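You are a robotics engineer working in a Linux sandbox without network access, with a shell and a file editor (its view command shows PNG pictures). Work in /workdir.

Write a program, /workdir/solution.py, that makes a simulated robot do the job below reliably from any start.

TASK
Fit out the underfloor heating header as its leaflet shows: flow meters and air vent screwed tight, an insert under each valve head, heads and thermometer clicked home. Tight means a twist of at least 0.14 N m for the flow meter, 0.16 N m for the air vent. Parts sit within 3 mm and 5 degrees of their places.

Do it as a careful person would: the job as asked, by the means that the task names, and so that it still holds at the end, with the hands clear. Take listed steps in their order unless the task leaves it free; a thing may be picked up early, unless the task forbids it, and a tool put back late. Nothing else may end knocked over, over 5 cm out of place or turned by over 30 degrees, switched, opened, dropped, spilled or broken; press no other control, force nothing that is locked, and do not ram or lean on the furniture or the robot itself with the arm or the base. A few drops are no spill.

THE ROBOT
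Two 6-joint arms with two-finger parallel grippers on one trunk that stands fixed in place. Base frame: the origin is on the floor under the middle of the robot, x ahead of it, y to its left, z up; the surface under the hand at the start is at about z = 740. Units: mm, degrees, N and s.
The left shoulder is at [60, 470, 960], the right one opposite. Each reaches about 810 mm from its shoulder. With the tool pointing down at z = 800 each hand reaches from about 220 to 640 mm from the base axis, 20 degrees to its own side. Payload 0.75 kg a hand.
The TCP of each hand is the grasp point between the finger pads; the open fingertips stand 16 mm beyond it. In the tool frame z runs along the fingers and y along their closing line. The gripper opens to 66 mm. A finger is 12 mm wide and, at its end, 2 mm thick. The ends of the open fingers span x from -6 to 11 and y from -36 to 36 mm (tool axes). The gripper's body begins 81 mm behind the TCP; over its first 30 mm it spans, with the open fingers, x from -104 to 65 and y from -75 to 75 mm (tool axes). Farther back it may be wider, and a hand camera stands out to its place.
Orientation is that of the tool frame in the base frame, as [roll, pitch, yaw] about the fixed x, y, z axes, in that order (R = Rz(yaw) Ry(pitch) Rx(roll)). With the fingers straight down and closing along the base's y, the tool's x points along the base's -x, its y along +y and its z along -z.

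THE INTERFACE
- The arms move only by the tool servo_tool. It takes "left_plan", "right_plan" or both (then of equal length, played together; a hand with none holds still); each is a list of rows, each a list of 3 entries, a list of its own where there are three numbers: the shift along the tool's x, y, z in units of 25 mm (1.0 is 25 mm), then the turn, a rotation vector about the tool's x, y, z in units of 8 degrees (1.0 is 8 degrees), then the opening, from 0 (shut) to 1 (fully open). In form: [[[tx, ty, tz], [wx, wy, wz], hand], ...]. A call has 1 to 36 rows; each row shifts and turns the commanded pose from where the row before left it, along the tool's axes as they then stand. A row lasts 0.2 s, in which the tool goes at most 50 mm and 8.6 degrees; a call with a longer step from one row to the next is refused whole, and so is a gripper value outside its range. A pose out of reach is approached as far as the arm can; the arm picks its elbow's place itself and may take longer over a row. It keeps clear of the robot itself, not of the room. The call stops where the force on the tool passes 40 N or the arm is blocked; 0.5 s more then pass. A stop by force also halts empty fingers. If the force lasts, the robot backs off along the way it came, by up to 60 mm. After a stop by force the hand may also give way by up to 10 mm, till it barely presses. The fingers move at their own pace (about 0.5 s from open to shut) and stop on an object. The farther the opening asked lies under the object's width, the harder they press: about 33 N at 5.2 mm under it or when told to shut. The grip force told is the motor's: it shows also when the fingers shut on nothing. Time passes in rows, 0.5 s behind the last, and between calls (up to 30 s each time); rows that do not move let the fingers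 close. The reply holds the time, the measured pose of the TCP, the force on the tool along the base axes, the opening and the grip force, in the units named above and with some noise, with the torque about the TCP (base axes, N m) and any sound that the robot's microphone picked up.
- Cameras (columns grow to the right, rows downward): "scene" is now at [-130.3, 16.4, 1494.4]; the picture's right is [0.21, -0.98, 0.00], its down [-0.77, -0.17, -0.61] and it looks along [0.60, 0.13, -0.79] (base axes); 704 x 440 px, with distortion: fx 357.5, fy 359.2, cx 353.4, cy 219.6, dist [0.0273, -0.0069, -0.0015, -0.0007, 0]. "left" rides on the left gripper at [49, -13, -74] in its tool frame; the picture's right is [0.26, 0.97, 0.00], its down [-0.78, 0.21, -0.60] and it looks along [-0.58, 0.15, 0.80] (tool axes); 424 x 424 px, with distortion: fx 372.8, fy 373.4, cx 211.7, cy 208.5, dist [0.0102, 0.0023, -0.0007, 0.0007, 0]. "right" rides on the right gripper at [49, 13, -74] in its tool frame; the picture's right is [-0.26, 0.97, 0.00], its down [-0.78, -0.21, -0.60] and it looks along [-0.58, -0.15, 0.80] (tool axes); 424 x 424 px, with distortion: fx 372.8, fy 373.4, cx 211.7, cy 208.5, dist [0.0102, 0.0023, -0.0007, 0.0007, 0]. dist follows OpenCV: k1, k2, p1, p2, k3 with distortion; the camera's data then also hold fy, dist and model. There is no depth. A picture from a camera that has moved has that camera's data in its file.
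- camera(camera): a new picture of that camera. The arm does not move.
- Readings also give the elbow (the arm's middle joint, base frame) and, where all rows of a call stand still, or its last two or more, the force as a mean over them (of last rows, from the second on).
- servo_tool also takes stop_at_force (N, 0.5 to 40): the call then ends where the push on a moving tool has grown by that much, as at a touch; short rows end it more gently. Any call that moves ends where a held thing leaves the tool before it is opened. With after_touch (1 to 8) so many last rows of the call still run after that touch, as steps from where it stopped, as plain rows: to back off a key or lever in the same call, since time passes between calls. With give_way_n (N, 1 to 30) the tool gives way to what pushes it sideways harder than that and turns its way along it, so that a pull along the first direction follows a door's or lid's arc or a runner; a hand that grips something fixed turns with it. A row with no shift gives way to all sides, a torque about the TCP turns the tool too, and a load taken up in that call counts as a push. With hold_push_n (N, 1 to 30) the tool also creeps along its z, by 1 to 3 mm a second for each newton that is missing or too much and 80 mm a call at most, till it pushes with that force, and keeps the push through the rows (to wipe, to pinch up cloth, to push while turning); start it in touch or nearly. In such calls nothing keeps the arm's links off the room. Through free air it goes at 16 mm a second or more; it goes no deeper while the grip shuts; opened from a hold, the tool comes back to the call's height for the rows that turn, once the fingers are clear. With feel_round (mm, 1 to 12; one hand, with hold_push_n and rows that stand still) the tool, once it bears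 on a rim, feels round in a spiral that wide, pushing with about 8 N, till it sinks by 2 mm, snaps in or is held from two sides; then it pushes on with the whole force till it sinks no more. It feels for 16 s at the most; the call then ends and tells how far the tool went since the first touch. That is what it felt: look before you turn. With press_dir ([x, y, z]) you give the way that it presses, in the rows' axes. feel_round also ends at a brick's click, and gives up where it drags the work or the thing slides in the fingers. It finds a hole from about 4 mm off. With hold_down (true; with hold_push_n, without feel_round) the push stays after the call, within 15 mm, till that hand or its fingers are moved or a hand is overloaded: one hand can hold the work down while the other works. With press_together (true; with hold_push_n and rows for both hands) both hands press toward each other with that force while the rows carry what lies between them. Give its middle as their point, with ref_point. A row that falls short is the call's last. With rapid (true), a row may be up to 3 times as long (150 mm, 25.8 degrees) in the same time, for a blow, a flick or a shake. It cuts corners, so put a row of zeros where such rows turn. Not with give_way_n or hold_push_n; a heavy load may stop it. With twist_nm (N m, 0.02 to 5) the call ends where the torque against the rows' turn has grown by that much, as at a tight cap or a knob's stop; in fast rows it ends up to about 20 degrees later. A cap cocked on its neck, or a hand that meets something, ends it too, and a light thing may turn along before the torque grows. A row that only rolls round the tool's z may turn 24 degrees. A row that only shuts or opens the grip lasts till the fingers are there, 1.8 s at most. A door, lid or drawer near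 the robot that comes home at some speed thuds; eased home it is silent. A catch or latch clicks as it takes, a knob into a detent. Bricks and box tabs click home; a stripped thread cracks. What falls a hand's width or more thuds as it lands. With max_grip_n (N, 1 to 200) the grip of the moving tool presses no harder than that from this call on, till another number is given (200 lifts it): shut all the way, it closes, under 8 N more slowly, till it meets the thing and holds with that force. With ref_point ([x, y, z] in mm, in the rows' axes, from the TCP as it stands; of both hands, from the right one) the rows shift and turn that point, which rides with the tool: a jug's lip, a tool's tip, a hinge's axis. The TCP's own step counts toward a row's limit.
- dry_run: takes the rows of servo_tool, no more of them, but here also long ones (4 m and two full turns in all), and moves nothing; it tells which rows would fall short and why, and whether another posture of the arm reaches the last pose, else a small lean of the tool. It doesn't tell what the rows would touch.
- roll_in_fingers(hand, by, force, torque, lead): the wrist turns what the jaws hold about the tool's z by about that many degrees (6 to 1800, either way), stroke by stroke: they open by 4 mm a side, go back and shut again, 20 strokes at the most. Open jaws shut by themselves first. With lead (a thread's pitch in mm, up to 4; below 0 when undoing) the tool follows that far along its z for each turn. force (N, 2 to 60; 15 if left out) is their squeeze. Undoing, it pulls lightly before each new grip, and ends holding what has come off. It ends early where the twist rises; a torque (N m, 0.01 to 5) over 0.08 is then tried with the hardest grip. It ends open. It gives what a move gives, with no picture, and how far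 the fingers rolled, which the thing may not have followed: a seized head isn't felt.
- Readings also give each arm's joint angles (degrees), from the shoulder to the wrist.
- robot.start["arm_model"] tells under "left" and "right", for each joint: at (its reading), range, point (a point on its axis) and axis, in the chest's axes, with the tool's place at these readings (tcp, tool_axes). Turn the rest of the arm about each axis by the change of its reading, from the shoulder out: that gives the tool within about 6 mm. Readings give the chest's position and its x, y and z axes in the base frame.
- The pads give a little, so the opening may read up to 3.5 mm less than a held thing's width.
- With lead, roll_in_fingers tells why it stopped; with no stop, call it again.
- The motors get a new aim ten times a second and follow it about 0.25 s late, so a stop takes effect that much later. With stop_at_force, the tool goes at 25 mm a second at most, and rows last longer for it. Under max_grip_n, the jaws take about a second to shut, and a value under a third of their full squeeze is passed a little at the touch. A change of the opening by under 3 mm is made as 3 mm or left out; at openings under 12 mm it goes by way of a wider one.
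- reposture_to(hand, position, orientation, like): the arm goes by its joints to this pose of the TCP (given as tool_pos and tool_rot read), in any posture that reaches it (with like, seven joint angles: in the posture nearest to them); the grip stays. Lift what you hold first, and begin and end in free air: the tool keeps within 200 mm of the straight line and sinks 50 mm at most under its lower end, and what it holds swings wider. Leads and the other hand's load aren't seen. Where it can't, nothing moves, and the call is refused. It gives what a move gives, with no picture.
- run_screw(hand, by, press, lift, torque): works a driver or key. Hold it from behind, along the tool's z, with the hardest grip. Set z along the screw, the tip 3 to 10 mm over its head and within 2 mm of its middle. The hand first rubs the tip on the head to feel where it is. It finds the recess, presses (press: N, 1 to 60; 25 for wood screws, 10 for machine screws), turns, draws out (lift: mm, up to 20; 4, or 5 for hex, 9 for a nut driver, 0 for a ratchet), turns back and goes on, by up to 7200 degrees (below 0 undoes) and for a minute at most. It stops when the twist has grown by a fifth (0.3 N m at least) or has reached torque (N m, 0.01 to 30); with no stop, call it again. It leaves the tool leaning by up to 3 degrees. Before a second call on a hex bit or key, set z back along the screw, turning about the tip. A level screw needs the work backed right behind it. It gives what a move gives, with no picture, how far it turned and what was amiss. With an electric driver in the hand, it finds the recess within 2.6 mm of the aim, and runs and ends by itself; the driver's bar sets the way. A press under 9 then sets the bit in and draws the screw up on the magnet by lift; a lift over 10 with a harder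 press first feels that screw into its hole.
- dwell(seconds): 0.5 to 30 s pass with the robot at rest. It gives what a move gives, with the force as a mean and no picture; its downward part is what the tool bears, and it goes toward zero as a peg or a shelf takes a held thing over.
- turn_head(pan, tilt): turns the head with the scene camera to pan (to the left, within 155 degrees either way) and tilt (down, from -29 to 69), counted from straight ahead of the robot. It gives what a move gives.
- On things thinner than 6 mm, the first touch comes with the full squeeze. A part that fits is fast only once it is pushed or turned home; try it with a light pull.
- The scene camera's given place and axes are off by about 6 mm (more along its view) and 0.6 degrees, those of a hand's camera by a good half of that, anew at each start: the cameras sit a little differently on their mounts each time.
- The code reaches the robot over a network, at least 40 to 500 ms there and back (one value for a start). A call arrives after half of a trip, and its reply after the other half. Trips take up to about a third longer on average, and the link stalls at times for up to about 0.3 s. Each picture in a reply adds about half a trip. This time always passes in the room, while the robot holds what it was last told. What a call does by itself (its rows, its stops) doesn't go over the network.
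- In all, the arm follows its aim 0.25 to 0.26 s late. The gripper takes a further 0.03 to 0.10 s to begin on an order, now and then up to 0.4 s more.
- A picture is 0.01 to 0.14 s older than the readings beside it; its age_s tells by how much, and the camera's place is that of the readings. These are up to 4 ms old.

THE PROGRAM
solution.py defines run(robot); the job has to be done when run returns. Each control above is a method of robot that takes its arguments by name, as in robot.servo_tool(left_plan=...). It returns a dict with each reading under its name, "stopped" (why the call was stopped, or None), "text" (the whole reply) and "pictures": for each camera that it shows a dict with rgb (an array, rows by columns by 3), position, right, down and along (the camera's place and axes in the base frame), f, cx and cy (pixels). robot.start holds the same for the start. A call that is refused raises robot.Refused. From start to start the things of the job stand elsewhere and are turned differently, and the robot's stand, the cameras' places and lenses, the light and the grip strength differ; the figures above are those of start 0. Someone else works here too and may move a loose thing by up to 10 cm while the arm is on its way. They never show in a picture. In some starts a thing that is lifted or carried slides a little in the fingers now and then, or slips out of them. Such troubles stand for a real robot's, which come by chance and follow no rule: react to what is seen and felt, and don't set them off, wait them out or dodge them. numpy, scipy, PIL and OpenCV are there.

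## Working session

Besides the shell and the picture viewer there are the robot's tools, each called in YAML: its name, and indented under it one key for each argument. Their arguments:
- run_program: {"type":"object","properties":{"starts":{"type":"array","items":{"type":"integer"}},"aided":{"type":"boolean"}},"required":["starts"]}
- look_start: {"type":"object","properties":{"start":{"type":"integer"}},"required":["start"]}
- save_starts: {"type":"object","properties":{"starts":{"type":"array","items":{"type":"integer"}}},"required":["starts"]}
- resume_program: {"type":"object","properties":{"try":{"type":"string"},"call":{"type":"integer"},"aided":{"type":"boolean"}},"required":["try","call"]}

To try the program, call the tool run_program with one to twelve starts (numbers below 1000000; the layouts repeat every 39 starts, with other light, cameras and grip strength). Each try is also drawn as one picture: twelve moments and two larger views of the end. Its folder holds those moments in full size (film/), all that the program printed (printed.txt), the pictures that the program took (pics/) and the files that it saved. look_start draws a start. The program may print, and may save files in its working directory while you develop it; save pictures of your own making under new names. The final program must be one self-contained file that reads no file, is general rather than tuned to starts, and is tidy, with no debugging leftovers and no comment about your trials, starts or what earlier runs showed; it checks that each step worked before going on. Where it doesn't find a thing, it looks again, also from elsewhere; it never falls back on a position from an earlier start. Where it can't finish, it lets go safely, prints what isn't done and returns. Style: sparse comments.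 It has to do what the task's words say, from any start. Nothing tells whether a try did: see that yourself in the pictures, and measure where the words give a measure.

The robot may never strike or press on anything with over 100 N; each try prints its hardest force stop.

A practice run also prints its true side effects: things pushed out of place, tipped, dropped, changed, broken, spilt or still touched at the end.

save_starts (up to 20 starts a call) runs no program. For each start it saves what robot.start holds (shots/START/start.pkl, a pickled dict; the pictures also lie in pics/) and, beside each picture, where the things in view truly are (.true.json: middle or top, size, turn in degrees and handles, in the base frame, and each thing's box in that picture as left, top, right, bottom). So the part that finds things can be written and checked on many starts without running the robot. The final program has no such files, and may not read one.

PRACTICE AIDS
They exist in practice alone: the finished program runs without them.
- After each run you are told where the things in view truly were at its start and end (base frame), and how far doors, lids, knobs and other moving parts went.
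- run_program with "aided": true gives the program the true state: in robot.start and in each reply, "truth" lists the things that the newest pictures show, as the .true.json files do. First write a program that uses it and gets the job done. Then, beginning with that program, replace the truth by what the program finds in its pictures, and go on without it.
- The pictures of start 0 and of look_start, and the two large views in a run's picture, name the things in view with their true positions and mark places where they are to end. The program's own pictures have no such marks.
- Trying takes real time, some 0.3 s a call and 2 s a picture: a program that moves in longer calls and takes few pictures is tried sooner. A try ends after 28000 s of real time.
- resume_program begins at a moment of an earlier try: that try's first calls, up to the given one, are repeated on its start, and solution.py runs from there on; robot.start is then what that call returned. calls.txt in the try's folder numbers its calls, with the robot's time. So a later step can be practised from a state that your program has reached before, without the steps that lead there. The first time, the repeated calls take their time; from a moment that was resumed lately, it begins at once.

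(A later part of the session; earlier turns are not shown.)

```bash
cd /workdir && cat src/i_site.py src/j_carry.py
```

```text
# ---------------------------------------------------------------- what is where

class Site:
    """The robot's knowledge of the bench, and the looking that keeps it true."""

    def __init__(self, robot):
        self.robot, self.rng = robot, np.random.default_rng(1)
        self.arms = [Arm(robot, name) for name in ("left", "right")]
        self.header, self.blocks, self.loose, self.fitted = Body(HEADER, pose(None, [540, 20, TOP])), [], [], {}

    def fixtures(self):
        return [self.header, Body(LEAFLET, self.header.T), Body(BENCH, self.header.T), *self.fitted.values()]

    def bodies(self, but=None):
        """What the cameras may see."""
        return [b for b in self.fixtures() + self.blocks + self.loose if b is not but]

    def obstacles(self, but=None):
        return self.bodies(but) + [Body(NEIGHBOURS, self.header.T), Body(STAND)]

    def round_about(self, part):
        """The obstacles near a loose part, with the table at the level at which that is seen to lie."""
        level = apply(inv(self.header.T) @ part.T, part.kind.skin)[:, 2].min()
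        bench = Body(BENCH, shifted(self.header.T, np.clip(level, -6, 2) * EZ))
        return [bench if b.pieces is BENCH else b for b in self.obstacles(part)]

    def seat(self, kind, index):
        return self.header.T @ pose(about(EZ, 180), kind.places[index])

    def spots(self, step=4.0):
        """Points on the table, the header's board and the blocks."""
        P = apply(self.header.T, grid(np.arange(-240, 290, step), span(488, step), [0]))
        for body in [self.header, *self.blocks]:
            top = body.pieces[0].corners[:, 2].max()
            P[gaps(P + (top - 2) * EZ, [Body(body.pieces[:1], body.T)], 5) < 0, 2] += top
        return P[gaps(P + 12 * EZ, self.fixtures(), 5) > 2]

    def park(self, but=None):
        for arm in self.arms:
            if arm is not but and np.abs(arm.q - arm.home()).max() > 8:
                arm.travel(arm.home(), self.obstacles())

    def go(self, arm, q, but=None, load=None, pace=1.0):
        self.park(arm)
        arm.travel(q, self.obstacles(but), load, pace)

    def look_from(self, arm, q):
        """A view from that posture, or from as far towards it as the arm gets."""
        with contextlib.suppress(Trouble):
            self.go(arm, q)
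            if arm.opening < OPEN:
                arm.hand(OPEN)
        return arm.look()

    def find_header(self):
        picture = self.robot.start["pictures"]["scene"]
        for pan in (0, -15, 15, None):
            view = View(picture, camera_pose(picture))
            self.header.T = pose(None, [540, 20, TOP])
            poses = shifted(self.header.T, grid(span(170, 5), span(220, 5), [0]))
            bench = [Body(BENCH, self.header.T)]
            if acquire(view, self.header, poses, bench, blur=1.5, spread=(20, 20, 8, 0.7, 0.7, 2))[0] > 0.27:
                return
            if pan is not None:
                for arm in self.arms:
                    arm.travel(arm.home(), bench)
                self.robot.turn_head(pan=pan, tilt=50)
                picture = self.robot.camera(camera="scene")["pictures"]["scene"]
        raise Trouble("the header is not to be seen")

    def calibrate(self):
        calibration = Calibration(self.arms, self.header)
        calibration.solve()
        self.park()
        for arm, sights in zip(self.arms, calibration.sights):
            views = [arm.first_view]
            calibration.see_fingers(arm, views)
            for count in (7, 4, 4):
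                for q in calibration.best_views(arm, self.rng, self.obstacles(), count):
                    views.append(self.look_from(arm, q))
                    calibration.see_header(arm, views[-1], self.fixtures()[1:], 10 if len(sights) < 2 else 5)
                if len(sights) >= 6:
                    break
            else:
                raise Trouble("the %s hand's camera does not make out the header" % arm.name)
            calibration.see_fingers(arm, views)
            dbg('calibrated', arm.name, len(sights), arm.offset, twist_of(self.header.T))

    def survey(self, marks, arms, most, distances=(280, 380)):
        """Views from above that show these points."""
        options, bodies = [], self.fixtures()
        for arm in arms:
            targets = marks[self.rng.integers(len(marks), size=4000)]
            T, Q = viewpoints(arm, self.rng, targets, distances, (0, 60), len(targets))
            i = np.argsort((T @ arm.mount)[:, 2, 2] + self.rng.uniform(0, 0.2, len(T)))[:30 + 10 * most]
            for k in i[arm.room(T[i], self.obstacles(), OPEN, cap=45) > 30] if len(i) else ():
                view = arm.first_view.moved(T[k] @ arm.mount, [Body(fingers(OPEN, -62, 5), T[k])])
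                to = marks - view.eye
                shown = view.inside(view.project(marks), 30) & (angle(to, -EZ) < 50) & (to @ view.T[:3, 2] > 0)
                shown[shown] = cast(bodies + view.cover, view.eye, unit(to[shown]))[0] > norm(to[shown], axis=1)
                options.append((arm, Q[k], shown * unit(to)[:, 2] ** 2))
        chosen, seen = [], np.zeros(len(marks))
        while options and len(chosen) < most:
            gains = [np.maximum(shown - seen, 0).mean() for _, _, shown in options]
            if max(gains) < 0.012:
                break
            chosen.append(options.pop(int(np.argmax(gains))))
            seen = np.maximum(seen, chosen[-1][2])
        dbg('survey', len(chosen), (seen > 0).mean())
        views = []
        for arm in sorted(arms, key=lambda a: -np.abs(a.q - a.home()).max()):
            views += [self.look_from(arm, q) for q in tour(arm.q, [q for a, q, _ in chosen if a is arm])]
        return views

    def search(self, near=None, radius=130.0):
        """Looks over the whole table, or round a point, and notes what lies there."""
        marks = self.spots(22.0) + 15 * EZ
        if near is None:
            self.update(self.survey(marks, self.arms, 14), whole=True)
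        else:
            marks = marks[np.argsort(norm(marks - near, axis=1))[:int(np.pi * (radius / 22) ** 2)]]
            self.update(self.survey(marks, [min(self.arms, key=lambda a: norm(a.chain.shoulder - near))], 3))

    def update(self, views, whole=False, aim=None):
        """Follows the known things into these views, forgets those that have gone and adds new ones.

        The part that the hand aims at is kept, and the oftener it was missed and yet was there, the less is asked."""
        proofs = [Evidence(view, self.fixtures()) for view in views]
        if not proofs:
            return
        if whole:
            self.blocks = find_blocks(proofs, self.header.T, self.fixtures()) or self.blocks
        for part in list(self.loose):
            bare, shown = likeness(part.kind, part.T[None], proofs, TABLE)[:, 0]
            if shown > 0.4 or part is aim:
                trial = refit(Part(part.kind, part.T), proofs, self.bodies(part), lean=4.0)
                dbg('  follow', part.kind.name, trial.quality, bare, shown, trial.middle - part.middle)
                if trial.quality > 0.55:
                    part.T, part.quality, part.views = trial.T, trial.quality, views
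                elif part is not aim and (bare > -0.2 or shown > 0.8 and len(views) > 1):
                    self.loose.remove(part)
                elif part is aim and trial.quality > 0.55 - 0.2 * part.misses:
                    part.T, part.views = trial.T if trial.quality > 0.3 else part.T, views
        for proof in proofs:
            proof.cover(self.loose)
        if self.add_parts(proofs, views) and len(views) > 1:
            self.add_parts(proofs, views)
        for part in self.loose:
            if part.kind is THERMOMETER and part.views is views:
                read_dial(part, proofs, self.bodies(part))
        snap('update', views, self.loose + self.blocks, self.fixtures())

    def add_parts(self, proofs, views):
        spots, known = self.spots(), len(self.loose)
        spots = spots[(gaps(spots + 12 * EZ, self.loose, 12) > 8) & np.any([p.sees(spots, 40) for p in proofs], 0)]
        for part in find_parts(proofs, spots, self.bodies()):
            likely = part.quality > 0.62 or self.count(part.kind) < len(part.kind.places)
            apart = not any(overlap(part, other) or overlap(other, part) for other in self.loose)
            if likely and apart and likeness(part.kind, part.T[None], proofs)[1, 0] > 0.5:
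                part.views = views
                self.loose.append(part)
                dbg('  new', part.kind.name, part.quality, part.middle, part.axis)
                for proof in proofs:
                    proof.cover([part])
        return len(self.loose) > known

    def clear_spots(self, count=14):
        """Places on the table, well apart, where a part may be laid down."""
        P = self.spots(15.0)
        x, y, z = apply(inv(self.header.T), P).T
        P = P[(x > -205) & (x < 100) & (np.abs(y) < 380) & (z < 1)]
        clear = gaps(P + 10 * EZ, [b for b in self.obstacles() if b.pieces is not BENCH], 80)
        merit, spots = clear - np.abs(P[:, 1]) / 15 - P[:, 0] / 15, []
        for k in np.argsort(-merit):
            if len(spots) < count and clear[k] > 40 and all(norm(P[k] - s) > 50 for s in spots):
                spots.append(P[k])
        if not spots:
            raise Trouble("there is no clear place on the table")
        return np.array(spots)

    def header_in(self, view, place, others):
        """The header's pose as this view shows it round one port."""
        header = Body(HEADER, self.header.T)
        pivot = header.T @ pose(None, [*place[:2], RIM])
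        others = [*others, *(b for b in self.bodies(self.header) if b not in others)]
        agreement = fit(header, [view], others, (2, 2, 2, 0.3, 0.3, 0.3), ((12, 7), (7, 4), (4, 2.5), (3, 1.5)), pivot)[0]
        dbg('    header', agreement, twist_of(inv(pivot) @ header.T @ inv(self.header.T) @ pivot))
        return header.T if agreement > 0.2 else self.header.T

    def count(self, kind):
        return sum(p.kind is kind for p in [*self.loose, *self.fitted.values()])
# ---------------------------------------------------------------- a part in the hand

FINE = np.array([1, 1, 0.25, 0.35, 0.35, 0.1])
PROBES = [(0, 0), (0, 0), (1.5, 0), (-1.5, 0), (0, 1.5), (0, -1.5)]


def approach(site, pick):
    """Brings the open fingers round the part, checking on the way that it still lies there."""
    arm, part = pick.arm, pick.part
    grip = inv(part.T) @ pick.T
    arm.hand(pick.opening)
    arm.move(pick.T @ BACK)
    arm.move(pick.T @ pose(None, [0, 0, -16]))
    view = arm.look()
    trial = refit(Part(part.kind, part.T), [Evidence(view, site.fixtures())], site.bodies(part), 2.0, 1.5, 2.0)
    dbg('  close', trial.quality, trial.middle - part.middle, angle(trial.axis, part.axis))
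    snap('close', [view], [trial], site.bodies(part))
    if trial.quality < 0.42 - 0.17 * part.misses:
        arm.move(pick.T @ BACK)
        return False
    if trial.quality > 0.2:
        part.T = trial.T
    T = part.T @ grip
    arm.move(T @ pose(None, [0, 0, -4]), 3)
    arm.move(T, 2)
    if norm(arm.error(T)[:3]) > 1.2:
        arm.nudge(T, np.zeros(3), np.array([1, 1, 1, 0.3, 0.3, 0.3]))
    dbg('  at grip', arm.error(T))
    if norm(arm.error(T)[:3]) > 6:
        raise Trouble("the hand does not get to the %s" % part.kind.name)
    return True


class Carry:
    """A part between the fingers; `held` is its pose in the tool's frame."""

    def __init__(self, site, pick):
        self.site, self.arm, self.part, self.width = site, pick.arm, pick.part, pick.width
        self.kind, self.held = pick.part.kind, inv(pick.arm.T) @ pick.part.T
        self.held = self.centred()

    def centred(self):
        axis = self.held[:3, 2]
        return pose(swing_to(axis, axis * [1, 0, 1]) @ self.held[:3, :3], self.held[:3, 3] * [1, 0, 1])

    def holds(self):
        return 4 < self.arm.width < self.width + 3

    def check(self):
        if not self.holds():
            raise Trouble("the %s is not in the hand" % self.kind.name)
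        self.part.T = self.arm.T @ self.held

    def load(self):
        return apply(self.held, self.kind.skin)

    def lift(self):
        self.arm.hand(0, 12)
        self.arm.hand(0)
        dbg('  shut', self.arm.width, self.arm.reply[self.arm.name + '_gripper_force'])
        self.arm.move(shifted(self.arm.T, 60 * EZ))
        self.sense()

    def sense(self):
        """Looks how the part sits in the fingers. Returns the view."""
        self.check()
        view, bodies, axis = self.arm.look(), self.site.bodies(), self.held[:3, 2]
        pivot = self.arm.T @ pose(np.c_[unit(np.cross(EY, axis)), EY, unit(axis * [1, 0, 1])])
        before, limits = self.arm.T @ self.held, dict(spread=(2, 1, 2, 3, 4, 0.01), pivot=pivot)
        self.part.T = before
        best = 1.1 * fit(self.part, [view], bodies, passes=((4, 2.5), (3, 1.5), (3, 1.5)), **limits)[0], self.part.T
        for scale in (1, 2.5):
            if best[0] > 0.5 + 0.1 * (self.kind is METER):
                break
            slides = grid(span(5, 1), [0], span(11, 1), [0], span(18, 3), [0]) * scale
            self.part.T = centred = self.arm.T @ self.centred()
            poses = pivot @ pose(turn(slides[:, 3:]), slides[:, :3]) @ inv(pivot) @ centred
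            agreement = acquire(view, self.part, poses, bodies, 2.0, 6, **limits)[0]
            best = max(best, (agreement / scale ** 0.2, self.part.T), key=lambda b: b[0])
        self.part.T = best[1] if best[0] > 0.25 else before
        if self.kind is THERMOMETER:
            read_dial(self.part, [Evidence(view, self.site.fixtures())], bodies)
        self.held = rigid(inv(self.arm.T) @ self.part.T)
        dbg('    in hand', best[0], 'slid', twist_of(inv(pivot) @ self.part.T @ inv(before) @ pivot), 'slant', bearing(-self.held[[2, 0], 2]), 'w', self.arm.width)
        snap('hand', [view], [self.part], self.site.bodies())
        return view

    def tool(self, T):
        return T @ inv(self.held)

    def bring(self, T):
        q = self.arm.solve(self.tool(T))
        if self.arm.ease(q) < -9:
            raise Trouble("the %s cannot be carried there" % self.kind.name)
        self.site.go(self.arm, q, load=self.load(), pace=0.8)
        self.check()

    def release(self, spare=12):
        self.arm.relax()
        self.part.T = self.arm.T @ self.held
        self.arm.hand(self.width + spare, 20)
        self.arm.move(self.arm.T @ BACK, 5)

    def lay_down(self, onward):
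        site, arm, part = self.site, self.arm, self.part
        T = plan_put(arm, part, self.held, site.clear_spots(), onward, site.obstacles())
        if T is None:
            raise Trouble("the %s cannot be laid down" % self.kind.name)
        dbg('  put', apply(T, self.kind.middle), angle(T[:3, 2], EZ))
        self.bring(shifted(T, 45 * EZ))
        self.sense()
        arm.move(self.tool(shifted(T, 10 * EZ)))
        arm.move(self.tool(shifted(T, -3 * EZ)), 2, free=False, rest=1)
        self.check()
        dbg('  down', twist_of(inv(T) @ part.T), part.middle - apply(T, self.kind.middle))
        self.release()
        part.moves += 1

    def seat_turn(self, seat, near=None):
        """The turn of the seat that suits this grip best, and its cost."""
        spins = np.arange(0, 360, 4.0)
        cost = seat_costs(self.arm, self.kind, seat, inv(self.held)[None], self.site.obstacles(), spins)[0]
        cost = cost + (np.roll(cost, 2).clip(0, 5) + np.roll(cost, -2).clip(0, 5)) / 10
        if self.kind is THERMOMETER:
            cost[1:] += TWIDDLE + np.abs(wrap(spins[1:])) / 180
        k = np.argmin(cost if near is None else cost + np.minimum(np.abs(wrap(spins - near)) / 20, 1.5))
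        return spins[k], cost[k]

    def enter(self, index):
        """Sets the part's lower end into its port. Returns the press that holds it there."""
        site, arm, place = self.site, self.arm, self.kind.places[index]
        seat = site.seat(self.kind, index)
        spin, header = self.seat_turn(seat)[0], site.header.T

        def over(height, aside=(0, 0)):
            return header @ pose(None, [*place[:2], RIM + height]) @ pose(about(EZ, 180 + spin)) @ pose(None, [*aside, 0])

        def standing():
            self.check()
            return twist_of(inv(over(0)) @ self.part.T)

        for _ in range(3):
            self.bring(over(45))
            self.sense()
            before, (spin, cost) = spin, self.seat_turn(seat, spin)
            if cost > 14:
                raise Trouble("the %s has slid too far in the fingers" % self.kind.name)
            if abs(wrap(spin - before)) < 10:
                break
        for probe in PROBES:
            for height in (26, 16 if self.kind is HEAD else 12):
                arm.move(self.tool(over(height)), 3)
                view = self.sense()
                header = site.header_in(view, place, [self.part])
                dbg('   over', height, standing())
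                snap('over', [view], [self.part, Body(HEADER, header)], site.bodies(site.header))
            for height in (11, 8, 5.5, 3.5, 2):
                if standing()[2] > height + 0.5 and norm(standing()[:2] - probe) > 0.5 + height / 8 or standing()[2] > height + 4:
                    arm.nudge(self.tool(over(height, probe)), self.held[:3, 3], FINE)
                    dbg('   nudged', standing())
            foot, axis = self.held[:3, 3], self.held[:3, 2]
            press = Press(arm, self.tool(over(0, probe)), foot + axis * (axis @ ([2, 0, 8] - foot)))
            press.sink(-4, 7.5)
            self.sense()
            if -3.3 < standing()[2] < -1.8:
                press.rock(1.5)
                press.sink(press.off[2] - 1.5, 12.5)
                self.sense()
            dbg('   set', standing())
            if standing()[2] < -3:
                return press
            arm.relax()
            arm.move(shifted(arm.T, 22 * EZ), 3)
        raise Trouble("the %s does not go into its port" % self.kind.name)

    def fit(self, index):
        """Puts the part into its port as far as a light push takes it. Returns whether it clicked."""
        press = self.enter(index)
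        depth = RIM - self.kind.places[index][2] - self.kind.thread + 1
        press.sink(-8 if self.kind is THERMOMETER else -depth, 7.5)
        self.check()
        return press.clicked
```

```bash
cd /workdir && cat src/k_job.py
```

```text
# ---------------------------------------------------------------- the job

NECK = pose(None, [0, 0, 6])  # about here a part tilts in its port
TIGHT = {METER: 0.14, VENT: 0.16}


class Job:
    def __init__(self, robot):
        self.site, self.carry, self.onward = Site(robot), None, None
        self.dial_read = self.side_seen = False
        self.done, self.clicked, self.presses = set(), set(), collections.Counter()

    @property
    def faults(self):
        return Trouble, self.site.robot.Refused, ValueError, IndexError

    def prepare(self):
        self.site.find_header()
        self.site.calibrate()
        self.site.search()

    def order(self, kind):
        """The ports in an order in which no fitted part stands in the way of the next."""
        site, grips = self.site, grips_of(kind)
        arm = site.arms[kind not in (METER, INSERT)]
        ports = list(range(len(kind.places)))[::-arm.side]
        G, bodies = grips.G[grips.fit][::5], site.obstacles()
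        first = next((i for i in ports if seat_costs(arm, kind, site.seat(kind, i), G, bodies).min() < 3), ports[-1])
        return sorted(ports, key=lambda i: abs(i - first))

    def choose(self, kind):
        """Brings a hand before the part that is best to take, and makes sure of where that lies."""
        site, searches, looked = self.site, 0, None
        for _ in range(12):
            pick = plan_pick([p for p in site.loose if p.kind is kind], self.onward, site.round_about, 25 + 20 * searches)
            if pick is None:
                if searches == 2:
                    break
                searches += 1
                site.search()
                continue
            dbg(' pick', pick.arm.name, pick.part.middle, 'slant', pick.slant, 'cost', pick.cost, pick.onward, 'open', pick.opening - pick.width, pick.ready)
            arm, part = pick.arm, pick.part
            if pick.ready and looked in part.views:
                return pick
            with pick.on_trial():
                site.go(arm, arm.solve(pick.T @ BACK))
            arm.hand(OPEN)
            looked = arm.look()
            site.update([looked], aim=part)
            if looked not in part.views:
                self.missed(pick)
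        raise Missing("no %s is found that can be taken" % kind.name)

    def missed(self, pick):
        """Looks from above whether the part has gone, or is only hard to see from the hand's place."""
        pick.part.misses += 1
        pick.part.barred.append((pick.T[:3, 2], 1))
        self.site.search(pick.part.middle)

    def fetch(self, kind, index):
        """Ends with a part in a grip that suits the port."""
        site, seat = self.site, self.site.seat(kind, index)
        self.onward = {arm: onward_costs(arm, kind, seat, site.obstacles()) for arm in site.arms}
        least = min(cost.min() for cost in self.onward.values())
        for _ in range(8):
            pick = self.choose(kind)
            with pick.on_trial():
                there = approach(site, pick)
            if not there:
                self.missed(pick)
                continue
            self.carry = Carry(site, pick)
            site.loose.remove(pick.part)
            self.carry.lift()
            cost = self.carry.seat_turn(seat)[1]
            dbg('  seat cost', cost, least)
            if pick.width == kind.grips[0][1] and cost < least + 4 + pick.part.moves:
                return
            self.lay_down()
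        raise Trouble("no good grip on the %s" % kind.name)

    def lay_down(self):
        carry = self.carry
        carry.lay_down(self.onward)
        self.carry = None
        self.site.loose.append(carry.part)
        self.site.update([carry.arm.look()])

    def measure(self, view, key, doubt=1.0):
        """Finds a part in its port. Returns how far it stands above its place, and its seat as this view shows it."""
        site, (kind, index) = self.site, key
        part = site.fitted[key]
        header = Body(HEADER, site.header_in(view, kind.places[index], []))
        others = [header] + [b for b in site.bodies(part) if b is not site.header]
        seat = header.T @ inv(site.header.T) @ site.seat(kind, index)
        upright = pose(swing_to(part.axis, EZ) @ part.T[:3, :3], seat[:3, 3])
        leans = turn(grid(*[span(7 * (kind in (INSERT, THERMOMETER)), 7)] * 2, [0]))
        poses = shifted((upright @ NECK @ pose(leans) @ inv(NECK))[:, None], grid([0], [0], np.arange(-3, 20, 0.5)))
        seen = Part(kind, shifted(upright, 3 * EZ))
        acquire(view, seen, poses.reshape(-1, 4, 4), others, 2.0, 6, spread=(0.7, 0.7, 3, 4, 4, 0.01))
        near = shifted(upright, (seen.foot[2] - seat[2, 3]) * EZ)
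        agreement = fit(seen, [view], others, (0.5, 0.5, 3, 10, 10, 0.01), ((3, 1.5), (3, 1)), near @ NECK, near)[0]
        if kind is THERMOMETER:
            self.dial_read = read_dial(seen, [Evidence(view, others)], others)
        snap('measure', [view], [seen, header], others[1:])
        dbg('   stands', agreement, seen.foot - seat[:3, 3], 'tilt', angle(seen.axis, seat[:3, 2]), 'spin', bearing((inv(seat) @ seen.T)[:3, 0]))
        if agreement < doubt * (0.19 if kind is INSERT else 0.26):
            raise Trouble("the %s is not seen in its port" % kind.name)
        part.T, self.side_seen = rigid(site.header.T @ inv(header.T) @ seen.T), angle(view.eye - seen.middle, EZ) > 20
        return seen.foot[2] - seat[2, 3], seat

    def misfit(self, key):
        """A fitted part's height over its place, its tilt and its turn, as last seen."""
        T = inv(self.site.seat(*key)) @ self.site.fitted[key].T
        return T[2, 3], angle(T[:3, 2], EZ), bearing(T[:3, 0])

    def faces_front(self, key, within):
        if key[0] is not THERMOMETER:
            return True
        if not (self.dial_read or self.in_port(key) and self.dial_read):
            raise Trouble("the thermometer's dial is not seen")
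        return abs(self.misfit(key)[2]) < within

    def stand_by(self, key):
        """Brings an open hand before a part that is to be turned. Returns the arm, its grip and the ends of its swing."""
        site, kind = self.site, key[0]
        arm, G, ends = plan_strokes(site.arms, Part(kind, site.seat(*key)), site.obstacles(site.fitted[key]))
        dbg('  strokes', arm.name, ends[0] - ends[1], 'slant', angle(G[:3, 2], -EZ), G[2, 3])
        site.go(arm, arm.solve(spun(pose(None, site.fitted[key].foot), ends[0]) @ G @ BACK))
        arm.hand(kind.grips[0][1] + 10, 25)
        return arm, G, ends

    def stroke(self, arm, ends, G, force, push=0.0):
        """Grips at one end of a swing, goes to the other and opens again. Returns the turn and the twist felt last."""
        for _ in range(3):
            arm.swing(ends[0], G)
            if norm(arm.error(ends[0] @ G)[:3]) < 4:
                break
            arm.move(ends[0] @ G, 2)
        opening, before = arm.opening, arm.T
        arm.hand(0, force)
        if arm.width < opening - 16:
            arm.hand(opening)
            raise Trouble("the fingers have shut on nothing")
        done = arm.swing(ends[1], G, free=False, push=push)
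        turned, torque = -turn_of(arm.T[:3, :3] @ before[:3, :3].T)[2], arm.torque(ends[1][:3, 3])
        dbg('    stroke', arm.width, turned, torque, arm.reply[arm.name + '_ft_force'], (before[:3,3] - (ends[0] @ G)[:3,3]), arm.error(ends[1] @ G)[:3])
        if push and done:
            arm.relax()
        arm.hand(opening, force)
        return turned, torque

    def screw(self, key):
        """Turns a part clockwise, stroke by stroke, until it is down and the fingers slip on it with enough twist."""
        kind, (arm, G, spins) = key[0], self.stand_by(key)
        heights, twists, stalls = [], [], 0
        for _ in range(15):
            height, seat = self.measure(arm.look(), key, 0.4)
            stalls = stalls + 1 if heights and heights[-1] - height < 0.25 else 0
            heights.append(height)
            if stalls and height < 0.8 + 0.3 * min(stalls, 4):
                rise = twists[-1] - min(twists)
                dbg('  rise', rise, twists)
                if rise > TIGHT[kind] + 0.03 or stalls > 2:
                    arm.move(arm.T @ BACK)
                    return
            ends = spun(pose(None, seat[:3, 3] + np.clip(height - 0.6, 0, 9) * EZ), spins)
            if len(heights) == 1:
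                arm.move(ends[0] @ G, 4)
            strokes, force = [], 200 if kind is VENT or stalls else 25
            while sum(turned for turned, _ in strokes) < 225:
                if len(strokes) > 4 + 400 / np.ptp(spins):
                    raise Trouble("the hand does not get round the %s" % kind.name)
                strokes.append(self.stroke(arm, ends, G, force, 6 * (stalls > 0 and height > 1)))
            twists.append(np.mean([torque for _, torque in strokes]))
            arm.swing(ends[0], G)
        raise Trouble("the %s does not screw down" % kind.name)

    def align(self, key):
        """Turns the thermometer in its pocket until the triangle is at the front."""
        part, (arm, G, (start, end)) = self.site.fitted[key], self.stand_by(key)
        for _ in range(6 + int(180 / (start - end))):
            height, seat = self.measure(arm.look(), key)
            spin = np.clip(self.misfit(key)[2], end - start, start - end)
            if abs(spin) < 1.5:
                return
            ends = spun(pose(None, seat[:3, 3] + height * EZ), (start + end + np.array([spin, -spin])) / 2)
            arm.swing(ends[0], G @ BACK)
            arm.move(ends[0] @ G, 4)
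            part.T = spun(part.T, -self.stroke(arm, ends, G, 12)[0])
            arm.move(arm.T @ BACK)

    def press(self, key):
        """Presses a part home with the fingertips on its top."""
        site, (kind, index) = self.site, key
        part, tried = site.fitted[key], []
        for most in (27.5, 30, 32.5):
            arm, T, V = plan_press(site.arms, kind, site.seat(kind, index), site.obstacles(part), tried)
            dbg('  press', arm.name, 'slant', angle(T[:3, 2], -EZ))
            tried.append(T[:3, 2])
            site.go(arm, arm.solve(V))
            arm.hand(OPEN)
            height, seat = self.measure(arm.look(), key)
            T = seat @ inv(site.seat(kind, index)) @ T
            lean = (part.axis - site.header.T[:3, 2]) * (kind.face[0] - NECK[2, 3]) * [1, 1, 0]
            arm.move(shifted(V, max(T[2, 3] - V[2, 3] + height + 30, 0) * EZ))
            arm.hand(kind.face[1], 20)
            arm.move(shifted(T, lean + (height + 20) * EZ), 5)
            arm.move(shifted(T, lean + (height + 7) * EZ), 3)
            press = Press(arm, T, FINGERTIP)
            press.touch(height, lean)
            down = press.sink(1.5 if kind is INSERT or key in self.clicked else -3, most)
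            if kind is INSERT or self.presses[key]:
                press.rock()
            if down or kind is INSERT:
                press.settle()
            if press.clicked:
                self.clicked.add(key)
            self.presses[key] += 1
            arm.relax()
            arm.move(shifted(arm.T, 18 * EZ), 3)
            arm.hand(OPEN)
            arm.move(arm.T @ pose(None, [0, 0, -15]))
            arm.move(V)
            self.measure(arm.look(), key)
            if self.home(key):
                return
        raise Trouble("the %s does not go home" % kind.name)

    def home(self, key):
        """Whether a pushed part sits well; the more it has been pressed, the less is to be gained by pressing again."""
        (height, tilt, _), presses = self.misfit(key), min(self.presses[key], 5)
        if key in self.clicked:
            return height < 1.2 + 0.3 * presses and tilt < 2 + 0.5 * presses
        least, leeway = (1, 0.3) if key[0] is INSERT else (2, 0.15)
        return self.side_seen and presses >= least and height < 0.7 + leeway * presses and tilt < 2 + 0.5 * presses

    def fit(self, key):
        site, (kind, index) = self.site, key
        if key not in site.fitted:
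            self.fetch(kind, index)
            dbg_point(self, 'held')
            carry = self.carry
            if carry.fit(index):
                self.clicked.add(key)
            carry.release()
            site.fitted[key], self.carry = carry.part, None
            self.measure(carry.arm.look(), key)
            dbg_point(self, 'placed')
        if kind.thread:
            return self.screw(key)
        for _ in range(3):
            if not self.faces_front(key, 2):
                self.align(key)
        if not self.home(key):
            self.press(key)
        if not self.faces_front(key, 3.5):
            raise Trouble("the %s is turned out of true" % kind.name)

    def in_port(self, key):
        """Looks into a port, from a second side if need be, whether the part is there."""
        site, seat = self.site, self.site.seat(*key)
        site.fitted[key] = Part(key[0], seat)
        for _ in range(2):
            for view in site.survey(apply(seat, (key[0].length + 6) * EZ[None]), site.arms, 1, (150, 210)):
                with contextlib.suppress(Trouble):
                    return self.measure(view, key)
        del site.fitted[key]

    def free_hands(self):
        """Lays down what is held and draws the hands clear. Returns where a part may have been lost."""
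        carry = self.carry
        if carry:
            carry.arm.relax()
            if carry.holds() and carry.arm.opening == 0:
                carry.arm.move(shifted(carry.arm.T, 30 * EZ))
                self.lay_down()
                return []
        self.carry, places = None, [carry.arm.T[:3, 3], carry.part.middle] if carry else []
        for arm in self.site.arms:
            arm.back_off(self.site.obstacles())
        return places

    def recover(self, key):
        """Finds out where a part is after a step has failed."""
        site, port = self.site, self.site.seat(*key)[:3, 3]
        places = self.free_hands() or [port] * (key in site.fitted)
        if not places or norm(places[0][:2] - port[:2]) < 70 and self.in_port(key):
            return
        known = site.count(key[0])
        for near in places + [None]:
            if site.count(key[0]) <= known:
                site.search(near)

    def attempt(self, key):
        setbacks = 0
        while setbacks < 8:
            try:
                dbg('==', key[0].name, key[1])
                dbg_point(self, 'begin')
                if setbacks or self.carry:
                    self.recover(key)
                self.fit(key)
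                return self.done.add(key)
            except self.faults as trouble:
                setbacks += 4 if isinstance(trouble, Missing) else 1
                print("%s %d: %s" % (key[0].name, key[1] + 1, trouble))
                dbg('TROUBLE', trouble, '' if isinstance(trouble, Trouble) else traceback.format_exc())
        with contextlib.suppress(*self.faults):
            self.recover(key)

    def work(self):
        for kind in KINDS * 2:
            for index in self.order(kind) if any(k is kind for k, _ in self.undone()) else ():
                if (kind, index) not in self.done and (kind is not HEAD or (INSERT, index) in self.done):
                    self.attempt((kind, index))

    def undone(self):
        return [(kind, i) for kind in KINDS for i in range(len(kind.places)) if (kind, i) not in self.done]

    def finish(self):
        for step in (self.free_hands, self.let_go, self.site.park):
            with contextlib.suppress(*self.faults):
                step()
        for kind, index in self.undone():
            print("Not done: %s %d" % (kind.name, index + 1))
        if not self.undone():
            print("The header is fitted out.")

    def let_go(self):
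        """Lowers a part that could not be laid down neatly, until it bears on something."""
        if self.carry:
            arm = self.carry.arm
            with contextlib.suppress(*self.faults):
                spot = min(self.site.clear_spots(), key=lambda s: norm(s - arm.T[:3, 3]))
                arm.move(shifted(arm.T, (spot - arm.T[:3, 3]) * [1, 1, 0]))
                arm.move(shifted(arm.T, (spot[2] + 8 - apply(arm.T, self.carry.load())[:, 2].min()) * EZ), 4)
            Press(arm, arm.T, np.zeros(3)).sink(-100, 2.5)
            self.carry.release()


def run(robot):
    job = Job(robot)
    try:
        job.prepare()
        job.work()
    except job.faults as trouble:
        print("Stopped:", trouble)
    job.finish()
```

```bash
cd /workdir && cp solution.py tmp/final_033.py && python3 - <<'E'
import ast,re
s=open('solution.py').read(); t=ast.parse(s)
# names defined but never used
defs=set()
for n in ast.walk(t):
    if isinstance(n,(ast.FunctionDef,ast.ClassDef)): defs.add(n.name)
    if isinstance(n,ast.Name) and isinstance(n.ctx,ast.Store): defs.add(n.id)
    if isinstance(n,ast.Attribute) and isinstance(n.ctx,ast.Store): defs.add(n.attr)
used={n.id for n in ast.walk(t) if isinstance(n,ast.Name) and isinstance(n.ctx,ast.Load)}|{n.attr for n in ast.walk(t) if isinstance(n,ast.Attribute) and isinstance(n.ctx,ast.Load)}
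print('unused',defs-used)
for f in ast.walk(t):
    if isinstance(f,ast.FunctionDef):
        st={n.id for n in ast.walk(f) if isinstance(n,ast.Name) and isinstance(n.ctx,ast.Store)}|{a.arg for a in f.args.args}
        ld={n.id for n in ast.walk(f) if isinstance(n,ast.Name) and isinstance(n.ctx,ast.Load)}
        if st-ld-{'_','self'}: print(f.name,st-ld)
import builtins
allnames=defs|set(dir(builtins))|{a.arg for n in ast.walk(t) if isinstance(n,ast.arguments) for a in n.args+([n.vararg] if n.vararg else [])+([n.kwarg] if n.kwarg else [])}|{(a.asname or a.name) for n in ast.walk(t) if isinstance(n,(ast.Import,ast.ImportFrom)) for a in n.names}
print('undefined',{n.id for n in ast.walk(t) if isinstance(n,ast.Name)}-allnames)
print(max(map(len,s.splitlines())))
E
```

```text
unused {'run', '_'}
edges {'eye', 'self', 'step'}
edges {'eye'}
undefined {'trouble'}
133
```

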